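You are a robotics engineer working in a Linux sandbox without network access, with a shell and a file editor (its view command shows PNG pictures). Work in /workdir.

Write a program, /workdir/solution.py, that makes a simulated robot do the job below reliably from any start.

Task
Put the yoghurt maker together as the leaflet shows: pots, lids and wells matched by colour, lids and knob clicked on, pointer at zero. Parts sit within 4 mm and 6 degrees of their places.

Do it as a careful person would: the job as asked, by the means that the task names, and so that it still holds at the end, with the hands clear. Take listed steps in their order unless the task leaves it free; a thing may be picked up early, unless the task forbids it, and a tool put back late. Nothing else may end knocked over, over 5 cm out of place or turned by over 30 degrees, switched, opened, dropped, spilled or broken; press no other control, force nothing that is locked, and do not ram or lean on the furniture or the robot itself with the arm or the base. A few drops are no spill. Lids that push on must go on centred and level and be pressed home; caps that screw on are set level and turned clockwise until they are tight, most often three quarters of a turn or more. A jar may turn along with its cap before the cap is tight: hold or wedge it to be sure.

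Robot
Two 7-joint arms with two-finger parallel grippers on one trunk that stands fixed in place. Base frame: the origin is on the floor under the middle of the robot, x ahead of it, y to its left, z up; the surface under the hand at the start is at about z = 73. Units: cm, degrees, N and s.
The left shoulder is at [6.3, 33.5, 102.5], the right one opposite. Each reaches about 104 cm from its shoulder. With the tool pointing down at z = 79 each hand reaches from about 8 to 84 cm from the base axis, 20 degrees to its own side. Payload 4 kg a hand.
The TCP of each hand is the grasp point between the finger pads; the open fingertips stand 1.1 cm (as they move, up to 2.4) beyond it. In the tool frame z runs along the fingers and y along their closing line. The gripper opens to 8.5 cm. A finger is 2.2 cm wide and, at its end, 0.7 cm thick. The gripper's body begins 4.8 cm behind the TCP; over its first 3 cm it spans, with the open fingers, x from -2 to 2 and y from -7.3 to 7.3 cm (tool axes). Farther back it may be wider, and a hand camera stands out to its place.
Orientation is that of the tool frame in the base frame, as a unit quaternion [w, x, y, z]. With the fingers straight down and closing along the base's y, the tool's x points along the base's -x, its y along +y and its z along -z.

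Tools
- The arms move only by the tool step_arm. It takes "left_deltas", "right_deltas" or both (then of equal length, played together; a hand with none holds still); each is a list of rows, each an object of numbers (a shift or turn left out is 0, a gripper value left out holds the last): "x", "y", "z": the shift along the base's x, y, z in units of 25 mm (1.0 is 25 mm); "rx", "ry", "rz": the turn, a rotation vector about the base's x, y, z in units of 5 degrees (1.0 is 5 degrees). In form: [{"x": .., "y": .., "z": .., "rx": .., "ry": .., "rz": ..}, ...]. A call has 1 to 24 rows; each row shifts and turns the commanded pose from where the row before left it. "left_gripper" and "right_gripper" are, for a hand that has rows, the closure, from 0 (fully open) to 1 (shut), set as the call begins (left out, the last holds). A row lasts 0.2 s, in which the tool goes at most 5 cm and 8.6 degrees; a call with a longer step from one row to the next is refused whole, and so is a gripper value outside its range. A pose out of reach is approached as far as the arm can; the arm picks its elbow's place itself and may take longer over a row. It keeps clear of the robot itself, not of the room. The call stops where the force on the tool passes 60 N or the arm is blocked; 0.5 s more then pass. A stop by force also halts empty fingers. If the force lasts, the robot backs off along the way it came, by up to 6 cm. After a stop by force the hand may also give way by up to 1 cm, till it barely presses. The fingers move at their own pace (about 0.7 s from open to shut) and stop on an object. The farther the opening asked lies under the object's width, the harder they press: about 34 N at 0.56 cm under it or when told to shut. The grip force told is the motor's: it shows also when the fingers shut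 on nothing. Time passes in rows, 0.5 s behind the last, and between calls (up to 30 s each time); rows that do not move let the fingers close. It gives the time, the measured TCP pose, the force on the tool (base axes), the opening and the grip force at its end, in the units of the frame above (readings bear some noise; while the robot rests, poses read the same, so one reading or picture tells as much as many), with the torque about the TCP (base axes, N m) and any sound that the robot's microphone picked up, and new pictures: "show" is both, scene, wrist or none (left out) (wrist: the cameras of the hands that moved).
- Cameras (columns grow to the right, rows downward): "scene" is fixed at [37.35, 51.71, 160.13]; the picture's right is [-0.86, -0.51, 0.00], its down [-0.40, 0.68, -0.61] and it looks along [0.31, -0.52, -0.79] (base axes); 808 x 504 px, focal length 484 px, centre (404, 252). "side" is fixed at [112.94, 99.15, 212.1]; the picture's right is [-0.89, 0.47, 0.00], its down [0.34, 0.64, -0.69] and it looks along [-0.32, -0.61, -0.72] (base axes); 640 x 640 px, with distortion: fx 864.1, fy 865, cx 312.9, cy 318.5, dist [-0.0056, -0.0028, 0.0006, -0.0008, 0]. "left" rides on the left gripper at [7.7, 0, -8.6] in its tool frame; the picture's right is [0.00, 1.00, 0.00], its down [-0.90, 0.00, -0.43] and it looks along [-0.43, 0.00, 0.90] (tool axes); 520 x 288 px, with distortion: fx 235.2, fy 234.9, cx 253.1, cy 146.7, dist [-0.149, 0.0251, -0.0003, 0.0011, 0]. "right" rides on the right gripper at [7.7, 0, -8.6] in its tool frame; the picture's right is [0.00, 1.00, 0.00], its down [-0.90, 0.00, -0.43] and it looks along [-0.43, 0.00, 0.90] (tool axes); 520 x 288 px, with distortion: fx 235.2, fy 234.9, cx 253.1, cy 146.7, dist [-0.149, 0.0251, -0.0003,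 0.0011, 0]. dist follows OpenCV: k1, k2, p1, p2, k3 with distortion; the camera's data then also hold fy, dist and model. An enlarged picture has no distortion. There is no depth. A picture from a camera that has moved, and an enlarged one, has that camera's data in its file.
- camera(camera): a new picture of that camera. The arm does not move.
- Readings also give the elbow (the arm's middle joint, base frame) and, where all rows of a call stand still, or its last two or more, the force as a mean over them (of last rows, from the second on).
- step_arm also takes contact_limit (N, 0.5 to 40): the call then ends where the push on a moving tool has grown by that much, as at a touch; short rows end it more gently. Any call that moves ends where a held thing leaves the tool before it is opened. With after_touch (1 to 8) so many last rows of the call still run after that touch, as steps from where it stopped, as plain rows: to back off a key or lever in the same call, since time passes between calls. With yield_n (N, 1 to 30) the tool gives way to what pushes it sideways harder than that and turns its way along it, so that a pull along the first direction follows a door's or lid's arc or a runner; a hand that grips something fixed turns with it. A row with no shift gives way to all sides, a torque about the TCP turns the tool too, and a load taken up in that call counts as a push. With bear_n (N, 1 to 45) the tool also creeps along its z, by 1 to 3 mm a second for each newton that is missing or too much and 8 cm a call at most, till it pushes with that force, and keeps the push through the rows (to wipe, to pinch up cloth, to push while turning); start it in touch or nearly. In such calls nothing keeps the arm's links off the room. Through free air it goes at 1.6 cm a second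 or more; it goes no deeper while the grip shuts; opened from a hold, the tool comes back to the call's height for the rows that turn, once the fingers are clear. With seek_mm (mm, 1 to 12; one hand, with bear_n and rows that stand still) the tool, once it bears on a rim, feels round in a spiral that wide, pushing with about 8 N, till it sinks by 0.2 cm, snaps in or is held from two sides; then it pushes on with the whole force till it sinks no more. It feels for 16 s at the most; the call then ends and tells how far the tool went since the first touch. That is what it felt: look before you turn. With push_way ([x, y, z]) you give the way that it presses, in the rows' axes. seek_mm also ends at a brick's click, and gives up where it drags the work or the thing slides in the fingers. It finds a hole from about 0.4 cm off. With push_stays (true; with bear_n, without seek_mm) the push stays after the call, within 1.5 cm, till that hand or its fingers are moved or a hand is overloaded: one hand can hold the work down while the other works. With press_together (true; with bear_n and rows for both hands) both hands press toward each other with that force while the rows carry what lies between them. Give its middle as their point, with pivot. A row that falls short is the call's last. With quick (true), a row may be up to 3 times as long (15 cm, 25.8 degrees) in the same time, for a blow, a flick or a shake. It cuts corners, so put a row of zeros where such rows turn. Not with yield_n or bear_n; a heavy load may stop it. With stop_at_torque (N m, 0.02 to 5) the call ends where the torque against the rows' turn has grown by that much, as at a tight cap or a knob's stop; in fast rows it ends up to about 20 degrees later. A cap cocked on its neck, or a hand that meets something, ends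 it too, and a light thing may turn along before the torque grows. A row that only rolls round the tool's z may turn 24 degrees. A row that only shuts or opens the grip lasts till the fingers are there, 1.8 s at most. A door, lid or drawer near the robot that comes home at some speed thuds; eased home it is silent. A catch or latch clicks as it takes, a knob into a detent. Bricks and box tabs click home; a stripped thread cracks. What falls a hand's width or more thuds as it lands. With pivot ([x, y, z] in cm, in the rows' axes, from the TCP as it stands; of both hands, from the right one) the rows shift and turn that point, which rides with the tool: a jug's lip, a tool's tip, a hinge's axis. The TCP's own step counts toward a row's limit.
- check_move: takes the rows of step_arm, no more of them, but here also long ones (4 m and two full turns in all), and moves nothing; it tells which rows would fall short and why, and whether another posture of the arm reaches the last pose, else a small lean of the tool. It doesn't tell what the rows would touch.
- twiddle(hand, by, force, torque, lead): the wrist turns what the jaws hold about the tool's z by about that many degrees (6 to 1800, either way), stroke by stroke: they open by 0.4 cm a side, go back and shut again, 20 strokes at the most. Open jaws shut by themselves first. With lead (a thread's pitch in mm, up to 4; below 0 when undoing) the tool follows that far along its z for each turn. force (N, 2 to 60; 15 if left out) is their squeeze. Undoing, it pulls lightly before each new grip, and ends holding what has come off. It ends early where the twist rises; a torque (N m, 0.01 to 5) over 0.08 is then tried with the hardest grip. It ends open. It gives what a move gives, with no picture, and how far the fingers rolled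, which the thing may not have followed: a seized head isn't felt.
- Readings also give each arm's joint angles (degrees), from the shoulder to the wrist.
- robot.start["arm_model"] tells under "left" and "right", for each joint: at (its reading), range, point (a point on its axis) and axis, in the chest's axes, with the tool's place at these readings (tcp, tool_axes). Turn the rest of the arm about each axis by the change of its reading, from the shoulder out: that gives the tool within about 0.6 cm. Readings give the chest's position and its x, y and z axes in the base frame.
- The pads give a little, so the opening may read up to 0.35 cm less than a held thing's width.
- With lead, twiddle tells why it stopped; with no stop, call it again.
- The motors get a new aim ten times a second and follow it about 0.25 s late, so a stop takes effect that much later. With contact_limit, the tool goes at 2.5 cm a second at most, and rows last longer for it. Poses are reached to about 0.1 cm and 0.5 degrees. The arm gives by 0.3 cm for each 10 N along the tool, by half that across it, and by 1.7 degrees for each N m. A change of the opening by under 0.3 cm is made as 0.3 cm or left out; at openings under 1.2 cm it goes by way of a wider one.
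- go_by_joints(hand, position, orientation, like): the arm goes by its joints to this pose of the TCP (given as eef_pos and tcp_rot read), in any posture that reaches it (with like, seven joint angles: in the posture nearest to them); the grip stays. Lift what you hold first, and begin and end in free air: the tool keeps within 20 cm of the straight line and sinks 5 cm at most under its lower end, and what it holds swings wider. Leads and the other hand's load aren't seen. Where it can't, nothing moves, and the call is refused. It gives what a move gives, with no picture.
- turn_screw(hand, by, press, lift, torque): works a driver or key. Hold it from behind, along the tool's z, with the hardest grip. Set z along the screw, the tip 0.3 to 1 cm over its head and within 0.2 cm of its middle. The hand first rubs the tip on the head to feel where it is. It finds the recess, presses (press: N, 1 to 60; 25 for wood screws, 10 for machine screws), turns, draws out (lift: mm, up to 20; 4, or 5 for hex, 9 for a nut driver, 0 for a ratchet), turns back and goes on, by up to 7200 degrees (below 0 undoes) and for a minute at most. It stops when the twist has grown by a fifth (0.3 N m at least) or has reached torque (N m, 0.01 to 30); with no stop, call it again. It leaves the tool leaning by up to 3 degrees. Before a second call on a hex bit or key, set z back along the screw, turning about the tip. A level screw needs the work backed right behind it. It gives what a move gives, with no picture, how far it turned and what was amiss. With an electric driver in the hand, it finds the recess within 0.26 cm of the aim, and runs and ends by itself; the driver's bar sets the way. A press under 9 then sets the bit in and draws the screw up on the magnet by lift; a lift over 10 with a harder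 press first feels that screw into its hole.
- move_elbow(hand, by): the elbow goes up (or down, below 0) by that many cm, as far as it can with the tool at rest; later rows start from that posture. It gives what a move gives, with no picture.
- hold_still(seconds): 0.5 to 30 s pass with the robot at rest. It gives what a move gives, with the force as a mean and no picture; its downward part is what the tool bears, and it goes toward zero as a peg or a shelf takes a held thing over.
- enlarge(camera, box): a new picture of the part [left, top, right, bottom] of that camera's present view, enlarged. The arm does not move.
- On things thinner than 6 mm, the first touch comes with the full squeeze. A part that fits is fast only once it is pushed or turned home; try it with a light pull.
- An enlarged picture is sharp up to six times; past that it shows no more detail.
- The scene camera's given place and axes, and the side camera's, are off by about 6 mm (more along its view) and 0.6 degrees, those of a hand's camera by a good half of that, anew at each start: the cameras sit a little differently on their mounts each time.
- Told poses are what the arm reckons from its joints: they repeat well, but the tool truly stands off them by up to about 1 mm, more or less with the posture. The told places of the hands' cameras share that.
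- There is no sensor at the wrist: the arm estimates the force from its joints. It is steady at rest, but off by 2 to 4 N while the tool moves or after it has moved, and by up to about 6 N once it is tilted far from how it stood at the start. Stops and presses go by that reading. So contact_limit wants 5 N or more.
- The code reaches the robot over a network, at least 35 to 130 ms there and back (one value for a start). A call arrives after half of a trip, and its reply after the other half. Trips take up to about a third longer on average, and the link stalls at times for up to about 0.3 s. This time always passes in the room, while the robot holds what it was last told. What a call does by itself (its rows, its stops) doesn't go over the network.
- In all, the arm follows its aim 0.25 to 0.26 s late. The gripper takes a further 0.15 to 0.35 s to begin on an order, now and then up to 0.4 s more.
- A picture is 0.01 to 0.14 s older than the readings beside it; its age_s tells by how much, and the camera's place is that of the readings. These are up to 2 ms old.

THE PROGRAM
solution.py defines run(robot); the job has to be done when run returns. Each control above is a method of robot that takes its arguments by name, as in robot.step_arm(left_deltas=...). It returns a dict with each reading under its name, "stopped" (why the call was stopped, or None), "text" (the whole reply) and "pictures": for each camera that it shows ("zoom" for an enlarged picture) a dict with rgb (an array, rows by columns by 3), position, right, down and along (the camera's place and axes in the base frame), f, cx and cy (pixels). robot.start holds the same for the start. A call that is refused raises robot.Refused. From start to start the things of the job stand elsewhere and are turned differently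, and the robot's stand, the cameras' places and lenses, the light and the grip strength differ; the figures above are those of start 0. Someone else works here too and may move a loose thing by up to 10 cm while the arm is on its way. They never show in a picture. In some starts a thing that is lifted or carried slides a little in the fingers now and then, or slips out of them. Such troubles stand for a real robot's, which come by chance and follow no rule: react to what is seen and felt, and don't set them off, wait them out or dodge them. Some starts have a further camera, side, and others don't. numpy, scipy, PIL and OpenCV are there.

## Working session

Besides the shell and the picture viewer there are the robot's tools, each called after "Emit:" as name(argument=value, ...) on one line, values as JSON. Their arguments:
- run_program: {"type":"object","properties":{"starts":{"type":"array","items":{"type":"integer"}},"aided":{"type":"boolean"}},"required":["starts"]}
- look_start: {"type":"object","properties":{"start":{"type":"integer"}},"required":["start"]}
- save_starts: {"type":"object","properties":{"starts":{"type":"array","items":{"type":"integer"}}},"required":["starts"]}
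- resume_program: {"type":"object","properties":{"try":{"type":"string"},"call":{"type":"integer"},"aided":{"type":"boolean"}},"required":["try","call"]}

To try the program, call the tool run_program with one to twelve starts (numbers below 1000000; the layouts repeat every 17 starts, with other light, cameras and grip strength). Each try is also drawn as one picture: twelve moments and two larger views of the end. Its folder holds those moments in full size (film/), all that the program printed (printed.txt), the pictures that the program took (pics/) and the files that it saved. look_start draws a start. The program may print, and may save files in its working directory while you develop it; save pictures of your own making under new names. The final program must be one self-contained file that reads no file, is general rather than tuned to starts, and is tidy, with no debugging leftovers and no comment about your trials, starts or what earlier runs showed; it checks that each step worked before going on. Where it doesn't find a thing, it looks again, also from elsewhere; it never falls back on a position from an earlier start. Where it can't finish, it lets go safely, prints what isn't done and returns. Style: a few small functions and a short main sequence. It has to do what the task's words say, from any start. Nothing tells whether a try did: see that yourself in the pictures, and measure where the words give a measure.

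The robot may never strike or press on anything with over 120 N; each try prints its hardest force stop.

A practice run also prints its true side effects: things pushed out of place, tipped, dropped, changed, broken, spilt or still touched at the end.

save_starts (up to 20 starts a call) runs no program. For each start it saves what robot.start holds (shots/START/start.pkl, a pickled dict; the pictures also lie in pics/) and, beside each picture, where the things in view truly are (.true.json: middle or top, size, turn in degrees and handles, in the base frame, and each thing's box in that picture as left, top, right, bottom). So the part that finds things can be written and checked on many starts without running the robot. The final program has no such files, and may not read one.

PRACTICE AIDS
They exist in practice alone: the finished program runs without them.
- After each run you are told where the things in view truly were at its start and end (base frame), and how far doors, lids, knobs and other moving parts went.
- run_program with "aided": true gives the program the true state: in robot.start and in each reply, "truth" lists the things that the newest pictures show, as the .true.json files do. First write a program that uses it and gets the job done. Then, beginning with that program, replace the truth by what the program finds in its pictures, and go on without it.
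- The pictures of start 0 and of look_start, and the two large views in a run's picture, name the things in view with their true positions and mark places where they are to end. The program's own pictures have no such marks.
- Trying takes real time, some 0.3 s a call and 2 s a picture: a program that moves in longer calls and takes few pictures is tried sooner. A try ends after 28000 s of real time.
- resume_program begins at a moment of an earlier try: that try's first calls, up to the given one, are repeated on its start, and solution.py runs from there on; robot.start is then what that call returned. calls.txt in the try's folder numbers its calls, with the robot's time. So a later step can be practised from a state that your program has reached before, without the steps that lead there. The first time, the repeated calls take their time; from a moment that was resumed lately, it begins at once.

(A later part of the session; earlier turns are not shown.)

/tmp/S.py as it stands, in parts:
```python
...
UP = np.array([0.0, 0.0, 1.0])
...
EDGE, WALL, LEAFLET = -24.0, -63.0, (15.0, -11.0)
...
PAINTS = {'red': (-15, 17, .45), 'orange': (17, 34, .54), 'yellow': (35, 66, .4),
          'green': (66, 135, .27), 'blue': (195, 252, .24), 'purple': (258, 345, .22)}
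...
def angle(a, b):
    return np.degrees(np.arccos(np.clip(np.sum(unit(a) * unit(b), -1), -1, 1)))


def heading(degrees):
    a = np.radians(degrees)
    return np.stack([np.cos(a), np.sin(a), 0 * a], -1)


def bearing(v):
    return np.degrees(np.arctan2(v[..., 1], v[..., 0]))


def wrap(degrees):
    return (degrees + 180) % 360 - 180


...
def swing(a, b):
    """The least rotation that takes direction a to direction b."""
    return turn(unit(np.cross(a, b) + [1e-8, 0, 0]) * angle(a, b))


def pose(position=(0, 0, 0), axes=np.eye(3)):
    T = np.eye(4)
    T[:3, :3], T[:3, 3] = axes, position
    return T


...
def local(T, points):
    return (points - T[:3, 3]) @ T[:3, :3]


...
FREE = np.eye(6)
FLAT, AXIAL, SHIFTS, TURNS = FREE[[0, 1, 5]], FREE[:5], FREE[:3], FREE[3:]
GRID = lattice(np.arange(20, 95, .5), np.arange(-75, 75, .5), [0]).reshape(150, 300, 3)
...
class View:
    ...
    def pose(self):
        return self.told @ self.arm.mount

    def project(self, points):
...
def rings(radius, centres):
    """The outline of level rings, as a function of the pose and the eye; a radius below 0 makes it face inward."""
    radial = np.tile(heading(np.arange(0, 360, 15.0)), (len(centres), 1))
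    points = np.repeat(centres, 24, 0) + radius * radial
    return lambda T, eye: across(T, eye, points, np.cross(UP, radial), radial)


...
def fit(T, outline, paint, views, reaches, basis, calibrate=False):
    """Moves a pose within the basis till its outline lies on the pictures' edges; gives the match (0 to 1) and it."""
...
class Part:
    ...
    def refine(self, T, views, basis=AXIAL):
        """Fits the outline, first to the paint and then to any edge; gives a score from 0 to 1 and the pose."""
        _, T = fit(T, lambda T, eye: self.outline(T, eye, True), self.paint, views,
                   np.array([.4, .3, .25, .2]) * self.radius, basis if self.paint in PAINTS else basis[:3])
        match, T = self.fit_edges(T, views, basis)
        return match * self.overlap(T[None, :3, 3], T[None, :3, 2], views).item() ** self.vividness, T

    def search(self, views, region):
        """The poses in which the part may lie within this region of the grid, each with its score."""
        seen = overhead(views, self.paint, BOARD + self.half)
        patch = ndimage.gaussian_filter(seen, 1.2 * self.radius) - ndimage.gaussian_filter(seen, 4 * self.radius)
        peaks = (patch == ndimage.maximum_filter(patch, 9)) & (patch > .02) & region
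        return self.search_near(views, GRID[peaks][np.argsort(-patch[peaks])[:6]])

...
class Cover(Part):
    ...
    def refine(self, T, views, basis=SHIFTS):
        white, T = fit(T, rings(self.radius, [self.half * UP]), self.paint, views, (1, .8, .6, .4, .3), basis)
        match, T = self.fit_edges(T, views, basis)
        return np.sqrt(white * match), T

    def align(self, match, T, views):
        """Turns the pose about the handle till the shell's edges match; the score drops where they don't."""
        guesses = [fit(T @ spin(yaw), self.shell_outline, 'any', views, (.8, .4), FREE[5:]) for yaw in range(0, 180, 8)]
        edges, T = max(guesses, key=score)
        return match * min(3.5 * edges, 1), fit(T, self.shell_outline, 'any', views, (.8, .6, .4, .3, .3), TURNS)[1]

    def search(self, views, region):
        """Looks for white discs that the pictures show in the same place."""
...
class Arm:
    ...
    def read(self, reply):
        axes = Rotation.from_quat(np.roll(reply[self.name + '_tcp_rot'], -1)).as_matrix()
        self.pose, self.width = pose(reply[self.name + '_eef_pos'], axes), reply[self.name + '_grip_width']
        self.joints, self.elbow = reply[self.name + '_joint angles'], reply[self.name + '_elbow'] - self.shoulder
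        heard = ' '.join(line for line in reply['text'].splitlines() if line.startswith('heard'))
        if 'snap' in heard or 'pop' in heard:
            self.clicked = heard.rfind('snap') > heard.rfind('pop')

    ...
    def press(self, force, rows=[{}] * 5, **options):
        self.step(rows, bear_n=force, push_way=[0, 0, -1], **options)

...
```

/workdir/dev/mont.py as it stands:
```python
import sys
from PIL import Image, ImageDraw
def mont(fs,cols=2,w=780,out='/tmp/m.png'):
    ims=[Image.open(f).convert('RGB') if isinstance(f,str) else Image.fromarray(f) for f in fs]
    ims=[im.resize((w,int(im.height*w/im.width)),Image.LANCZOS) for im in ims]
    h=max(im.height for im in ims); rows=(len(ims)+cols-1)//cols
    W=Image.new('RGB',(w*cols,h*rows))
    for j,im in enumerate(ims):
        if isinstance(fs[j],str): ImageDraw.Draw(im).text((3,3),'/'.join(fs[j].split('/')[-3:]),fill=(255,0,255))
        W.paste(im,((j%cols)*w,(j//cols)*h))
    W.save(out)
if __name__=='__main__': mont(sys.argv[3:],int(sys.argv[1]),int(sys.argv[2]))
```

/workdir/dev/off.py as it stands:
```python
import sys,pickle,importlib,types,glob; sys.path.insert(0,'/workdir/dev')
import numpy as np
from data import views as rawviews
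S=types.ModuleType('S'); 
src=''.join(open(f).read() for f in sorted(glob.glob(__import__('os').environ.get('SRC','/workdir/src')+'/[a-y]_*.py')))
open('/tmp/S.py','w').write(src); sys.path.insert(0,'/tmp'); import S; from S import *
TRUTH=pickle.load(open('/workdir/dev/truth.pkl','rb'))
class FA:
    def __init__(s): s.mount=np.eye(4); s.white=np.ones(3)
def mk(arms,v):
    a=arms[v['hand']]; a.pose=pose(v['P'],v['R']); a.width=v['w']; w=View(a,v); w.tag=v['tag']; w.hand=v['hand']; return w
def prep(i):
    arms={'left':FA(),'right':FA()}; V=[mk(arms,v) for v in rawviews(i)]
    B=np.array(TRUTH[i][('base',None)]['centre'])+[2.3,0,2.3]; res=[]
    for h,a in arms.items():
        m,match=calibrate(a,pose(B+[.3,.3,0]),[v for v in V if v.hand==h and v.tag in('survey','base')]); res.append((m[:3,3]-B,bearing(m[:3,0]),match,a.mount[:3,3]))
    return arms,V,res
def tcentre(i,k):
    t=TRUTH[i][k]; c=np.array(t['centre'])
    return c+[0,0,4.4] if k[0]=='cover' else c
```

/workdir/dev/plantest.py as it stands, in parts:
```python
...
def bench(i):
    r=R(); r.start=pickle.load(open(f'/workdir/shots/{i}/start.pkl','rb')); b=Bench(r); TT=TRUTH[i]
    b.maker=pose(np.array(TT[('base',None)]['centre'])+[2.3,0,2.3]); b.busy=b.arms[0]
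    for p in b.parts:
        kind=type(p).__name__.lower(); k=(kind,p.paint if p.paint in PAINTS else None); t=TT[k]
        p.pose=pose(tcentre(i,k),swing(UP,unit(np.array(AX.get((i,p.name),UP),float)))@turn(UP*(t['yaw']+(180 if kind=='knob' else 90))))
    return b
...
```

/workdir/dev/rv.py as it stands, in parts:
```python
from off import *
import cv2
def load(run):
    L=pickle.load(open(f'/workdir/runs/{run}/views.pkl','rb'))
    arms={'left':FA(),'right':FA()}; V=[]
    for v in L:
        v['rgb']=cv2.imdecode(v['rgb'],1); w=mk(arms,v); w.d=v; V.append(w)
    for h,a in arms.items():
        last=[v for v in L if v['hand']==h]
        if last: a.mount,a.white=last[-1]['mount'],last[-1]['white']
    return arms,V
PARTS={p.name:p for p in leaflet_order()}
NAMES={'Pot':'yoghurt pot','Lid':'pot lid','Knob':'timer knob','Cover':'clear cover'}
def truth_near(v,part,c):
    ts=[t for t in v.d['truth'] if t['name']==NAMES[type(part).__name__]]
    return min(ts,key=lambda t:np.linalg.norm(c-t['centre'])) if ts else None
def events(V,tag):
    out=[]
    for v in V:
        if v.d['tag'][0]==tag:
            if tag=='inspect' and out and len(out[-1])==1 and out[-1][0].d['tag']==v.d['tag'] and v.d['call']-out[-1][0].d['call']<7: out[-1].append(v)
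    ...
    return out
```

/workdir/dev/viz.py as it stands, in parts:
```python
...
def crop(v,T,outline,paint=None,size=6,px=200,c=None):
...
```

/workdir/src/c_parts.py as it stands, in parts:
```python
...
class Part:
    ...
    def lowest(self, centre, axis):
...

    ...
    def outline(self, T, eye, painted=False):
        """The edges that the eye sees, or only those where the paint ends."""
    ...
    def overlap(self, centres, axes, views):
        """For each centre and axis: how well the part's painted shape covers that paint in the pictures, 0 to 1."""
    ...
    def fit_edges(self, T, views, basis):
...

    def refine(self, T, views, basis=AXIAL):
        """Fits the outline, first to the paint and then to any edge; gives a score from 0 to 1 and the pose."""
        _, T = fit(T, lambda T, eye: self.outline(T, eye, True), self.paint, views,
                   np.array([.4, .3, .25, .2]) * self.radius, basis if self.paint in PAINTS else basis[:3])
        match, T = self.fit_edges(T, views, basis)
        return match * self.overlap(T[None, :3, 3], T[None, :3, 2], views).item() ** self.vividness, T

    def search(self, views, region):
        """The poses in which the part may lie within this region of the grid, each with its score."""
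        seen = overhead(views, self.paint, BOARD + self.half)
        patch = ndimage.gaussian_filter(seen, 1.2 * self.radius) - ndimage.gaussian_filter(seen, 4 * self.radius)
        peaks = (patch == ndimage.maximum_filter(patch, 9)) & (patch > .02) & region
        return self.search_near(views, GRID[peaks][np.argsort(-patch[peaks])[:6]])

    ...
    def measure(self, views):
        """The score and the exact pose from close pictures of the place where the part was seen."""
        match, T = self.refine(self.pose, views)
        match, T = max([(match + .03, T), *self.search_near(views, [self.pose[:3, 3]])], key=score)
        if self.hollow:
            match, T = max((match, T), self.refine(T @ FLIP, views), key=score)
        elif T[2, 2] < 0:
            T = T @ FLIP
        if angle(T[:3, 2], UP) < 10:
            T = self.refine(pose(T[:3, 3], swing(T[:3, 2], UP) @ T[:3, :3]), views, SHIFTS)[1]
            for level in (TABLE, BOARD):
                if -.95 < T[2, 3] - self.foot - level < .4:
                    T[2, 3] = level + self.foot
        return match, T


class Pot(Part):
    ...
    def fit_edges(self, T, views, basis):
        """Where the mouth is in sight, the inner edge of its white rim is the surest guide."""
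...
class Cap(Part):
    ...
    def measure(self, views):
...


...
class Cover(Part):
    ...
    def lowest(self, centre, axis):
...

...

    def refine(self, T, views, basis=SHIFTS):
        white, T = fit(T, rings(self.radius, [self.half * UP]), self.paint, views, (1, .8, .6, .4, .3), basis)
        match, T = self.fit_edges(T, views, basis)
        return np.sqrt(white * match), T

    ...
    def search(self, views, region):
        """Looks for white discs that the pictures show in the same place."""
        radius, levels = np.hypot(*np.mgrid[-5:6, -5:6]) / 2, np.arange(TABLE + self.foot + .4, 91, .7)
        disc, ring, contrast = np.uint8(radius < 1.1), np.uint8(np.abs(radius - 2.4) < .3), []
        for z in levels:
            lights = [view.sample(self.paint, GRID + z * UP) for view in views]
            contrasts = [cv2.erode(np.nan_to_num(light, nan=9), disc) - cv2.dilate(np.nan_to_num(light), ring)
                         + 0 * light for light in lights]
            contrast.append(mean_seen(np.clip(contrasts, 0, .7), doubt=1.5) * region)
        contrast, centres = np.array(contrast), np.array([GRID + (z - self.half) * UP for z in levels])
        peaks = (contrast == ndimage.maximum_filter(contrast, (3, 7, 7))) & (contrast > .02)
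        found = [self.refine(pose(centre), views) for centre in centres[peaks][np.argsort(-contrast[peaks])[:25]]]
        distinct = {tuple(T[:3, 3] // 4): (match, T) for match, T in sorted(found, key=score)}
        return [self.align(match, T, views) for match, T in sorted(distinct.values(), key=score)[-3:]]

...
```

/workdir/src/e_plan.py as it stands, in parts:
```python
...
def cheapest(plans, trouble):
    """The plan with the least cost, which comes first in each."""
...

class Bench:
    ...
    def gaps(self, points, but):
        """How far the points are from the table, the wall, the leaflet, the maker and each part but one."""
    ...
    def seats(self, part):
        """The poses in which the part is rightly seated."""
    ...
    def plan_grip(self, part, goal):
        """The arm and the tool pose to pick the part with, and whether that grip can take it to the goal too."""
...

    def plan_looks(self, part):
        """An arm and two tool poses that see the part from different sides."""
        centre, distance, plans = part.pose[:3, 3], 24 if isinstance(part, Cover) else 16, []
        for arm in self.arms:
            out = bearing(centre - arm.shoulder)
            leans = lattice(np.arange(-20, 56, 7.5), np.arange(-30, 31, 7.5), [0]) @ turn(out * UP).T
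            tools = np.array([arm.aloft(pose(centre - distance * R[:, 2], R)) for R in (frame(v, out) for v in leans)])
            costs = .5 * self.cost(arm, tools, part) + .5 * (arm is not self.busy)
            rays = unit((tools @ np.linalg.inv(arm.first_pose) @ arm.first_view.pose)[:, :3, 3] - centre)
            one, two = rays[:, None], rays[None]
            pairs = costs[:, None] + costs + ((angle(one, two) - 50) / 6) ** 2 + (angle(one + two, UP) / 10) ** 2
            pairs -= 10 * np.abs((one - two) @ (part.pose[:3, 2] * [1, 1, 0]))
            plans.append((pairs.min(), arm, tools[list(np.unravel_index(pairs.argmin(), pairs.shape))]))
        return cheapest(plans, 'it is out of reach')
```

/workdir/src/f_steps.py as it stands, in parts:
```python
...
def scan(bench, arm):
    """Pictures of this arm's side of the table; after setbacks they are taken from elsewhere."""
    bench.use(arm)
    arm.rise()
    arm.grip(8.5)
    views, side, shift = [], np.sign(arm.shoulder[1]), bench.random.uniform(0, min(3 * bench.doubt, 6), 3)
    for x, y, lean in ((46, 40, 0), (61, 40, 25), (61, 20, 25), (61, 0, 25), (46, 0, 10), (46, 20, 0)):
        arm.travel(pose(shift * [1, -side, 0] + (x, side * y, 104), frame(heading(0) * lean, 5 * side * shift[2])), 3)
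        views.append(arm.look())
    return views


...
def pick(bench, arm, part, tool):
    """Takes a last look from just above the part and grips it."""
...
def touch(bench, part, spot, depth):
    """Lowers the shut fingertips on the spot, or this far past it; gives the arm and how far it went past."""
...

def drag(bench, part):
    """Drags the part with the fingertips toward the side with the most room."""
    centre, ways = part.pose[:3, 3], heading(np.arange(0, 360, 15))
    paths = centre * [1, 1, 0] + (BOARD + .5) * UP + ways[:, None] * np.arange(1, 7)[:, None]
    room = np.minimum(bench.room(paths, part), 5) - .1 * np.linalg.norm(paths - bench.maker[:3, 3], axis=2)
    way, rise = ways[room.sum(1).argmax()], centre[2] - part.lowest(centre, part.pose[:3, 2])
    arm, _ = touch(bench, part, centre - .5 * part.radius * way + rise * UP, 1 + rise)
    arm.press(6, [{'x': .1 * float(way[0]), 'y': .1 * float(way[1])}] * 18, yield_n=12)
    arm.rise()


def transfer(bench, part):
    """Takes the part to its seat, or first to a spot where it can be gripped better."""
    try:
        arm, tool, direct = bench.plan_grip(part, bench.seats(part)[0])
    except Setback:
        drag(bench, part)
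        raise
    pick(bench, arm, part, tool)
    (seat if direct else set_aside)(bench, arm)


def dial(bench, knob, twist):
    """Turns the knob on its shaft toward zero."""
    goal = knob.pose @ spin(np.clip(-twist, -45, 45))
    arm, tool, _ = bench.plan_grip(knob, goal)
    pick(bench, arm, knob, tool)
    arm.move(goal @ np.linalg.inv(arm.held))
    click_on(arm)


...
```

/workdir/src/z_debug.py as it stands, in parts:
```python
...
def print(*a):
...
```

View /tmp/m.png

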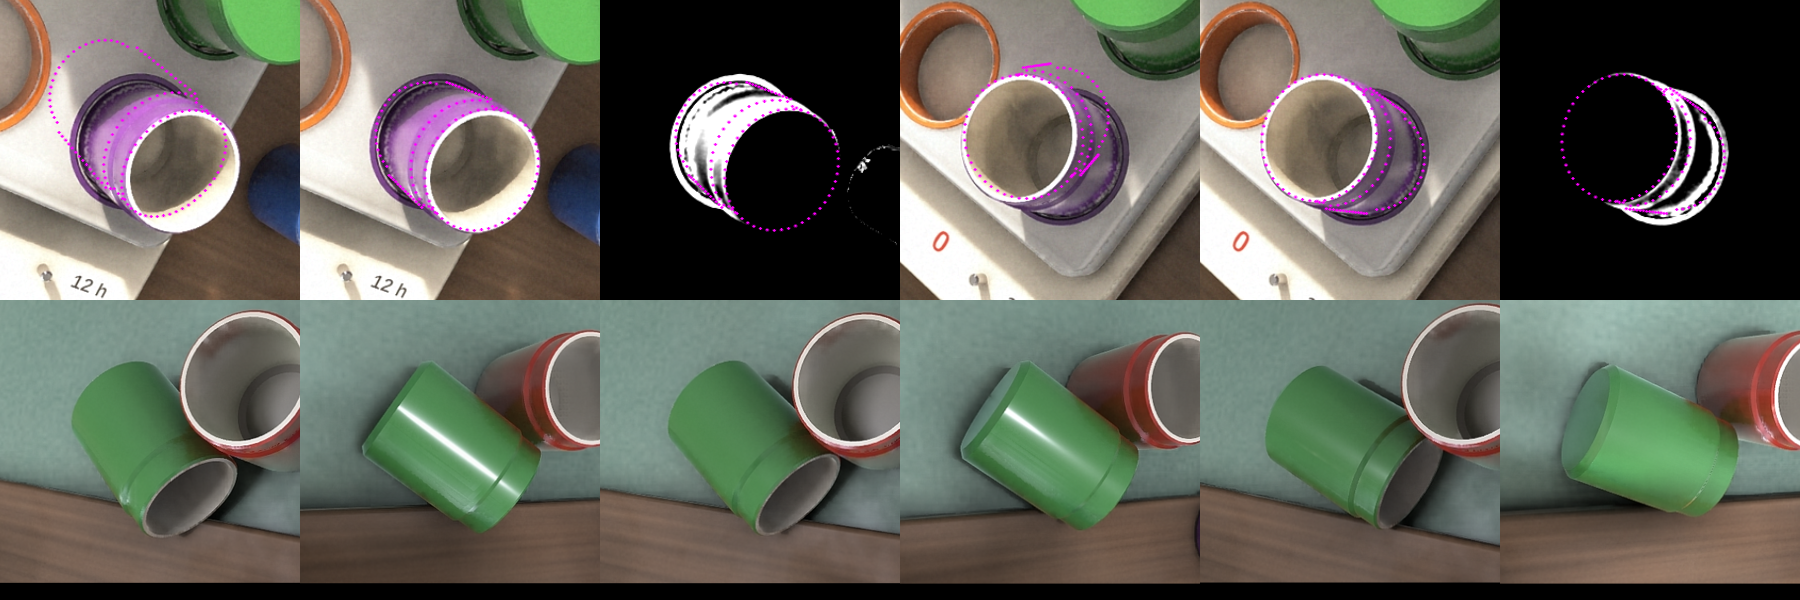

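```bash
cd /workdir/dev && export OMP_NUM_THREADS=1; cat covtest.py covset.py | head -40; grep -n "survey" ../runs/033_start16/log.txt | sed -E 's/survey .*(cover .*) maker.*/\1/' | cut -c1-100; cat > /tmp/v.py <<'E'
import sys; sys.path.insert(0,'/workdir/dev')
from rv import *
from viz import crop
from PIL import Image
arms,V=load('033_start16')
vs=[v for v in V if v.d['tag'][0]=='learn_maker' and v.d['target'] is None]
maker=V[25].d['maker']; c=PARTS['cover']
x,y,_=np.moveaxis(local(maker,GRID),-1,0); region=(x>EDGE-2)&(np.abs(y)<-WALL)&((x<LEAFLET[0]+3)|(y<0)|(y>30))
R=sorted(c.search(vs,region),key=score,reverse=True)
for m,T in R: print(m,T[:3,3].round(1),c.refine(T,vs)[0],fit(T,c.shell_outline,'any',vs,(.8,.4),FREE[5:])[0])
t=pose(tcentre(16,('cover',None))); m,T=c.refine(t,vs); print('true',m,T[:3,3],c.align(m,T,vs)[0])
ims=[v.picture['rgb'] for v in vs]
for im,v in zip(ims,vs):
    for X,col in ((R[0][1],(255,0,255)),(t,(0,255,0))):
        u=v.project(X[:3,3]+.8*UP)
        if np.abs(u).max()<2000: cv2.circle(im,tuple(u.astype(int)),22,col,1)
Image.fromarray(np.vstack([np.hstack(ims[k:k+3]) for k in range(0,12,3)])).save('/tmp/m.png')
E
python /tmp/v.py
```

```text
from rv import *
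from mont import mont
D=pickle.load(open('/tmp/cov.pkl','rb'))
def views(o):
    arms={'left':FA(),'right':FA()}; V=[]
    for h in arms: arms[h].mount,arms[h].white=o[3][h]
    for d in o[2]: d=dict(d,rgb=cv2.imdecode(d['rgb'],1)); V.append(mk(arms,d))
    return V
if __name__=='__main__':
  ims=[]
  for o in D:
    if 'start50' not in o[0]: continue
    V=views(o); t=tcentre(o[1],('cover',None)); c=PARTS['cover']
    print(o[0],'refine at truth',c.refine(pose(t),V)[0])
    radius=np.hypot(*np.mgrid[-5:6,-5:6])/2; disc,ring=np.uint8(radius<1.1),np.uint8(np.abs(radius-2.4)<.3)
    near=np.linalg.norm((GRID-t)[...,:2],axis=-1)<2
    for z in np.arange(83,87,.7):
        lights=[v.sample('white',GRID+z*UP) for v in V]
        cs=np.array([cv2.erode(np.nan_to_num(l,nan=9),disc)-cv2.dilate(np.nan_to_num(l),ring)+0*l for l in lights])
        m=mean_seen(np.clip(cs,0,.7),doubt=1.5); k=np.unravel_index((m*near).argmax(),m.shape)
        print(round(z,1),m[k].round(2),m.max().round(2),GRID.reshape(-1,3)[m.argmax()],cs[:,k[0],k[1]].round(2))
    from viz import crop
    ims+=[crop(v,pose(t),rings(1.6,[.8*UP]),size=7,px=250) for v in V[6:]]
  mont(ims,6,250)
# first-survey pictures of each run, with the true cover place
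from rv import *
import glob,os
out=[]
for d in sorted(glob.glob('/workdir/runs/02[245]_*')+glob.glob('/workdir/runs/027_*')):
    run=os.path.basename(d); L=pickle.load(open(d+'/views.pkl','rb')); i=int(run.split('start')[1])%17
    first=[v for v in L if v['tag'][0]=='learn_maker' and v['target'] is None]
    if not first: continue
    later=[v for v in L if v['tag'][0]=='inspect']
    cal={h:[(v['mount'],v['white']) for v in L if v['hand']==h][-1] for h in('left','right')}
    out.append((run,i,[{k:x for k,x in v.items() if k not in('truth','poses')} for v in first[-12:]],cal,later[0]['maker'],later[0]['poses']['cover']))
    T=later[0]['poses']['cover']; t=tcentre(i,('cover',None))
    print(run,None if T is None else (T[:3,3]-t).round(1),end='; ')
pickle.dump(out,open('/tmp/cov.pkl','wb'))
2:[ 87    96] cover ([62.0, -12.9, 90.6], 1)
6:[131   170] cover ([50.2, 47.3, 84.0], 0)
36:[306   436] cover ([50.2, 47.3, 84.0], 0)
55:[412   600] cover ([50.2, 47.4, 83.9], 0)
69:[499   727] cover ([50.2, 47.4, 83.9], 0)
82:[583   846] cover ([50.2, 47.3, 84.2], 1)
101:[691  1001] cover ([50.2, 47.3, 84.0], 0)
136:[859  1237] cover ([50.2, 47.3, 83.9], 0)
156:[973  1393] cover None
159:[1008  1431] cover ([50.5, 47.5, 84.0], 0)
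0.2501356855414995 [ 62.  -12.9  90.6] 0.37597114467482506 0.1797964870929718
0.22859480908844276 [ 58.1 -12.4  90.9] 0.35712807189287404 0.2156085968017578
0.19519287734236537 [ 51.7 -10.4  90.2] 0.4184200069267082 0.19503283500671387
true 0.3487310782705823 [50.23224155 47.30664639 83.99571084] 0.3487310782705823
```

View /tmp/m.png

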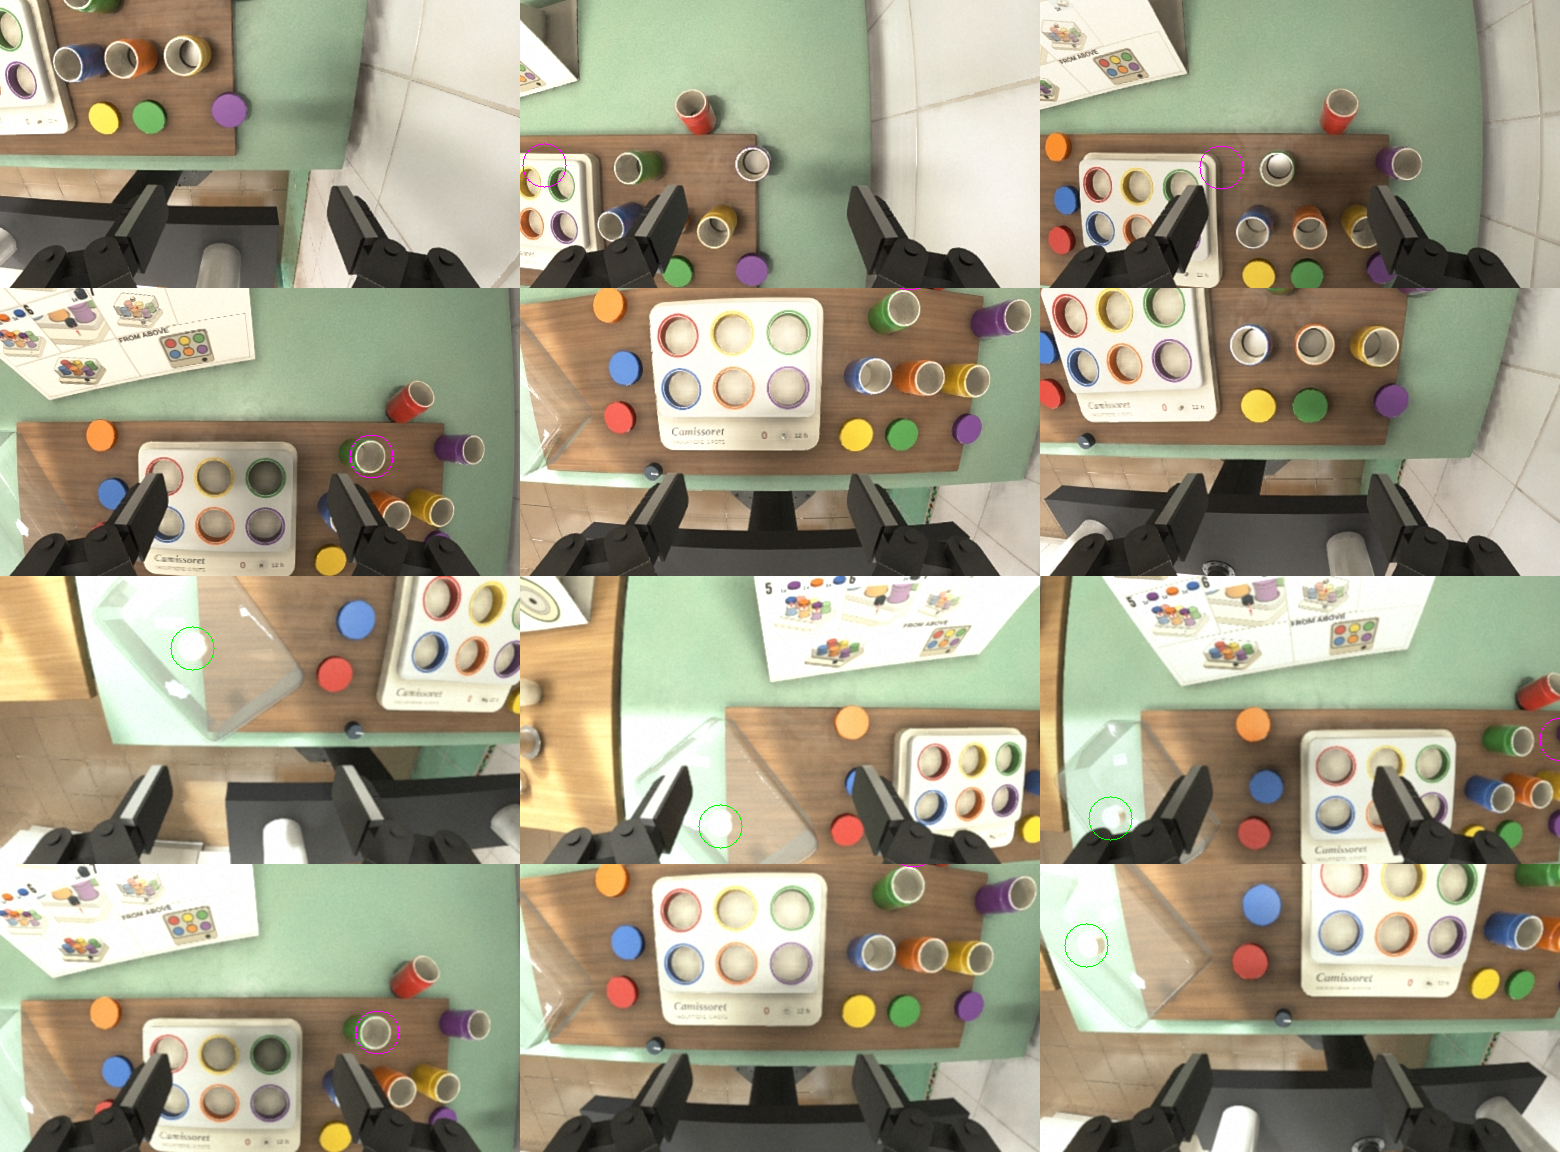

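```bash
cd /workdir && export OMP_NUM_THREADS=1; rm -rf dev/src_v5; cp -r src dev/src_v5; python - <<'E'
p='src/c_parts.py'; s=open(p).read()
old=s[s.index("    def refine(self, T, views, basis=AXIAL):"):s.index("    def search(self, views, region):")]
new='''    def polish(self, T, views, basis=AXIAL):
        """Fits the outline to edges of any kind; gives a score from 0 to 1, which weighs the paint too, and the pose."""
        match, T = self.fit_edges(T, views, basis)
        return match * self.overlap(T[None, :3, 3], T[None, :3, 2], views).item() ** self.vividness, T

    def refine(self, T, views):
        """Draws a rough pose to the paint, then polishes it."""
        _, T = fit(T, lambda T, eye: self.outline(T, eye, True), self.paint, views,
                   np.array([.4, .3, .25, .2]) * self.radius, AXIAL if self.paint in PAINTS else SHIFTS)
        return self.polish(T, views)

'''
s=s.replace(old,new)
s=s.replace("""        match, T = self.refine(self.pose, views)
        match, T = max([(match + .03, T), *self.search_near""","""        match, T = max(self.polish(self.pose, views), self.refine(self.pose, views), key=score)
        match, T = max([(match + .03, T), *self.search_near""")
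s=s.replace("T = self.refine(pose(T[:3, 3], swing(T[:3, 2], UP) @ T[:3, :3]), views, SHIFTS)[1]","T = self.polish(pose(T[:3, 3], swing(T[:3, 2], UP) @ T[:3, :3]), views, SHIFTS)[1]")
s=s.replace("""    def refine(self, T, views, basis=SHIFTS):
        white, T = fit(T, rings(self.radius, [self.half * UP]), self.paint, views, (1, .8, .6, .4, .3), basis)
        match, T = self.fit_edges(T, views, basis)""","""    def refine(self, T, views):
        white, T = fit(T, rings(self.radius, [self.half * UP]), self.paint, views, (1, .8, .6, .4, .3), SHIFTS)
        match, T = self.fit_edges(T, views, SHIFTS)""")
s=s.replace("sorted(distinct.values(), key=score)[-3:]","sorted(distinct.values(), key=score)[-6:]")
open(p,'w').write(s)
p='src/f_steps.py'; s=open(p).read()
s=s.replace("((46, 40, 0), (61, 40, 25), (61, 20, 25), (61, 0, 25), (46, 0, 10), (46, 20, 0))","((46, 40, 0), (61, 40, 25), (61, 22, 25), (61, 4, 25), (46, 4, 10), (46, 22, 0))")
old=s[s.index("def drag(bench, part):"):s.index("def dial(")]
new='''def drag(bench, part):
    """Drags the part with the fingertips toward the side with the most room."""
    way, centre = bench.plan_drag(part), part.pose[:3, 3]
    rise = centre[2] - part.lowest(centre, part.pose[:3, 2])
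    arm, _ = touch(bench, part, centre - .5 * part.radius * way + rise * UP, 1 + rise)
    arm.press(6, [{'x': .1 * float(way[0]), 'y': .1 * float(way[1])}] * 18, yield_n=10)
    arm.rise()


def transfer(bench, part):
    """Takes the part to its seat or to a spot that gives a better grip; one that stays hemmed in is dragged clear."""
    try:
        arm, tool, direct = bench.plan_grip(part, bench.seats(part)[0])
    except Setback:
        if bench.doubt > 1:
            drag(bench, part)
        raise
    pick(bench, arm, part, tool)
    (seat if direct else set_aside)(bench, arm)


'''
s=s.replace(old,new)
open(p,'w').write(s)
p='src/e_plan.py'; s=open(p).read()
s=s.replace('''    def plan_looks(self, part):''','''    def plan_drag(self, part):
        """The level direction in which the part can slide to the most room."""
        centre, ways = part.pose[:3, 3], heading(np.arange(0, 360, 15))
        foot = centre * [1, 1, 0] + (part.lowest(centre, part.pose[:3, 2]) + .7) * UP
        paths = foot + ways[:, None] * np.arange(1, 7)[:, None]
        room = np.minimum(self.room(paths, part), 5) - .1 * np.linalg.norm(paths - self.maker[:3, 3], axis=2)
        costs = self.random.uniform(0, self.doubt, len(ways)) - room.sum(1)
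        costs[self.gaps(paths, part).min((0, 2)) <= 0] = np.inf
        return cheapest(list(zip(costs, ways)), 'it is hemmed in')[0]

    def plan_looks(self, part):''')
open(p,'w').write(s)
E
awk 'length>120' src/[a-y]*; cd dev; cat > insptest.py <<'E'
# all saved inspections of a run: measure again and compare with the truth
from rv import *
from multiprocessing import Pool
import os
def go(run):
    arms,V=load(run); out=[]
    for ev in events(V,'inspect'):
        name=ev[0].d['tag'][1]
        if len(ev)<2 or name=='cover' or not ev[-1].d['truth']: continue
        p=PARTS[name]; p.pose=ev[0].d['poses'][name]; m,T=p.measure(ev); t=truth_near(ev[-1],p,T[:3,3])
        if t is None: continue
        out.append((run,ev[0].d['call'],name,m,*(T[:3,3]-t['centre']),angle(T[:3,2],UP),t['tilt'],wrap(bearing(T[:3,0])-t['yaw']-180),np.linalg.norm((T-ev[0].d['maker']@p.seat)[:3,3])<2))
    return out
if __name__=='__main__':
    runs=[os.path.basename(d) for a in sys.argv[2:] for d in sorted(glob.glob(f'/workdir/runs/{a}*'))]
    R=sum(Pool(2).map(go,runs,1),[]); pickle.dump(R,open(sys.argv[1],'wb'))
    for kind in ('pot','lid','knob'):
      for seated in (False,True):
        r=[x for x in R if x[2].endswith(kind) and x[-1]==seated]; A=np.array([x[3:10] for x in r]); e=np.hypot(A[:,1],A[:,2])
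        print(kind,'seated' if seated else 'loose',len(r),'xy med %.3f p95 %.3f'%tuple(np.percentile(e,[50,95])),'max',np.sort(e)[-3:].round(2),'z',np.sort(np.abs(A[:,3]))[-3:].round(2),'tilt',np.sort(np.abs(A[:,4]-A[:,5]))[-3:].round(0),'score',np.sort(A[:,0])[:3].round(2),('yaw',np.sort(np.abs(A[A[:,5]<5,6]))[-3:].round(1)) if kind=='knob' else '')
E
(time python insptest.py /tmp/new.pkl 033) 2>&1 | head -8; SRC=/workdir/dev/src_v5 python insptest.py /tmp/old.pkl 033
```

```text
        """Fits the outline to edges of any kind; gives a score from 0 to 1, which weighs the paint too, and the pose."""
pot loose 100 xy med 0.114 p95 0.212 max [0.22 0.25 0.26] z [0.07 0.09 0.13] tilt [1. 2. 2.] score [0.42 0.46 0.47] 
pot seated 68 xy med 0.109 p95 0.175 max [0.18 0.23 1.13] z [0.11 0.12 0.27] tilt [ 1.  1. 19.] score [0.34 0.46 0.46] 
lid loose 88 xy med 0.090 p95 0.178 max [0.19 0.2  0.23] z [0.   0.02 0.1 ] tilt [0. 0. 1.] score [0.33 0.46 0.47] 
lid seated 67 xy med 0.095 p95 0.188 max [0.2  0.21 0.26] z [0.19 0.2  0.24] tilt [0. 0. 0.] score [0.44 0.44 0.45] 
knob loose 21 xy med 0.090 p95 0.183 max [0.18 0.18 0.2 ] z [0.03 0.04 0.13] tilt [1. 1. 1.] score [0.37 0.45 0.46] ('yaw', array([0.4, 0.5, 0.6]))
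knob seated 10 xy med 0.098 p95 0.167 max [0.14 0.16 0.17] z [0.12 0.16 0.18] tilt [0. 0. 0.] score [0.55 0.56 0.61] ('yaw', array([0.3, 0.4, 0.5]))

real	0m58.339s
pot loose 100 xy med 0.114 p95 0.212 max [0.22 0.25 0.26] z [0.07 0.09 0.13] tilt [1. 2. 2.] score [0.42 0.46 0.47] 
pot seated 68 xy med 0.109 p95 0.175 max [0.23 1.12 1.13] z [0.12 0.27 0.42] tilt [ 1. 19. 20.] score [0.34 0.34 0.43] 
lid loose 88 xy med 0.090 p95 0.178 max [0.19 0.2  0.23] z [0.   0.02 0.1 ] tilt [0. 0. 1.] score [0.33 0.46 0.47] 
lid seated 67 xy med 0.096 p95 0.188 max [0.2  0.21 0.25] z [0.19 0.2  0.24] tilt [0. 0. 0.] score [0.43 0.44 0.45] 
knob loose 21 xy med 0.090 p95 0.183 max [0.18 0.18 0.2 ] z [0.03 0.04 0.13] tilt [1. 1. 1.] score [0.37 0.45 0.46] ('yaw', array([0.4, 0.5, 0.6]))
knob seated 10 xy med 0.098 p95 0.167 max [0.14 0.16 0.17] z [0.12 0.16 0.18] tilt [0. 0. 0.] score [0.55 0.56 0.61] ('yaw', array([0.3, 0.4, 0.5]))
```

```bash
cd /workdir/dev && export OMP_NUM_THREADS=1; sed -i 's/"""Fits the outline to edges of any kind; gives a score from 0 to 1, which weighs the paint too, and the pose."""/"""Fits the outline to edges of any kind; gives a score (0 to 1) that weighs the paint too, and the pose."""/' ../src/c_parts.py; cat > /tmp/v.py <<'E'
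import sys; sys.path.insert(0,'/workdir/dev')
from rv import *
from viz import crop
from PIL import Image
R=pickle.load(open('/tmp/new.pkl','rb')); rows=[]
for x in R:
    if x[3]<.4:
        print(x[:3],np.round(x[3:10],2)); arms,V=load(x[0]); ims=[]
        ev=[e for e in events(V,'inspect') if e[0].d['call']==x[1]][0]
        p=PARTS[x[2]]; p.pose=ev[0].d['poses'][x[2]]; m,T=p.measure(ev); t=truth_near(ev[-1],p,T[:3,3])
        print('  prior err',(p.pose[:3,3]-t['centre']).round(2),'polish',p.polish(p.pose,ev)[0],p.fit_edges(p.pose,ev,AXIAL)[0],'shifts',p.polish(p.pose,ev,SHIFTS)[0],'overlap',p.overlap(p.pose[None,:3,3],p.pose[None,:3,2],ev))
        for v in ev: ims+=[crop(v,T,p.outline,px=250,size=6.5,c=p.pose[:3,3]),crop(v,p.pose,p.outline,px=250,size=6.5),crop(v,p.pose,p.outline,p.paint,px=250,size=6.5)]
        rows.append(np.hstack(ims))
Image.fromarray(np.vstack(rows)).save('/tmp/m.png')
E
python /tmp/v.py
```

```text
('033_start13', 286, 'yellow pot') [  0.34   0.73   0.87  -0.27  19.34   0.   -88.02]
  prior err [-0.02  0.05  0.02] polish 0.3060455956948357 0.5716021656990051 shifts 0.6009027338332407 overlap [[0.54178152]]
('033_start3', 838, 'knob') [ 0.37 -0.07 -0.01  0.    0.    0.    0.01]
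  prior err [-0.14 -0.01 -0.05] polish 0.22339271712335357 0.3040907680988312 shifts 0.1617910236741376 overlap [[0.58067249]]
('033_start9', 478, 'orange lid') [ 3.30e-01  1.00e-01  8.00e-02  0.00e+00  0.00e+00  0.00e+00 -8.98e+01]
  prior err [0.08 0.08 0.03] polish 0.30223986482093507 0.8681942820549011 shifts 0.3006928889464899 overlap [[0.33385242]]
```

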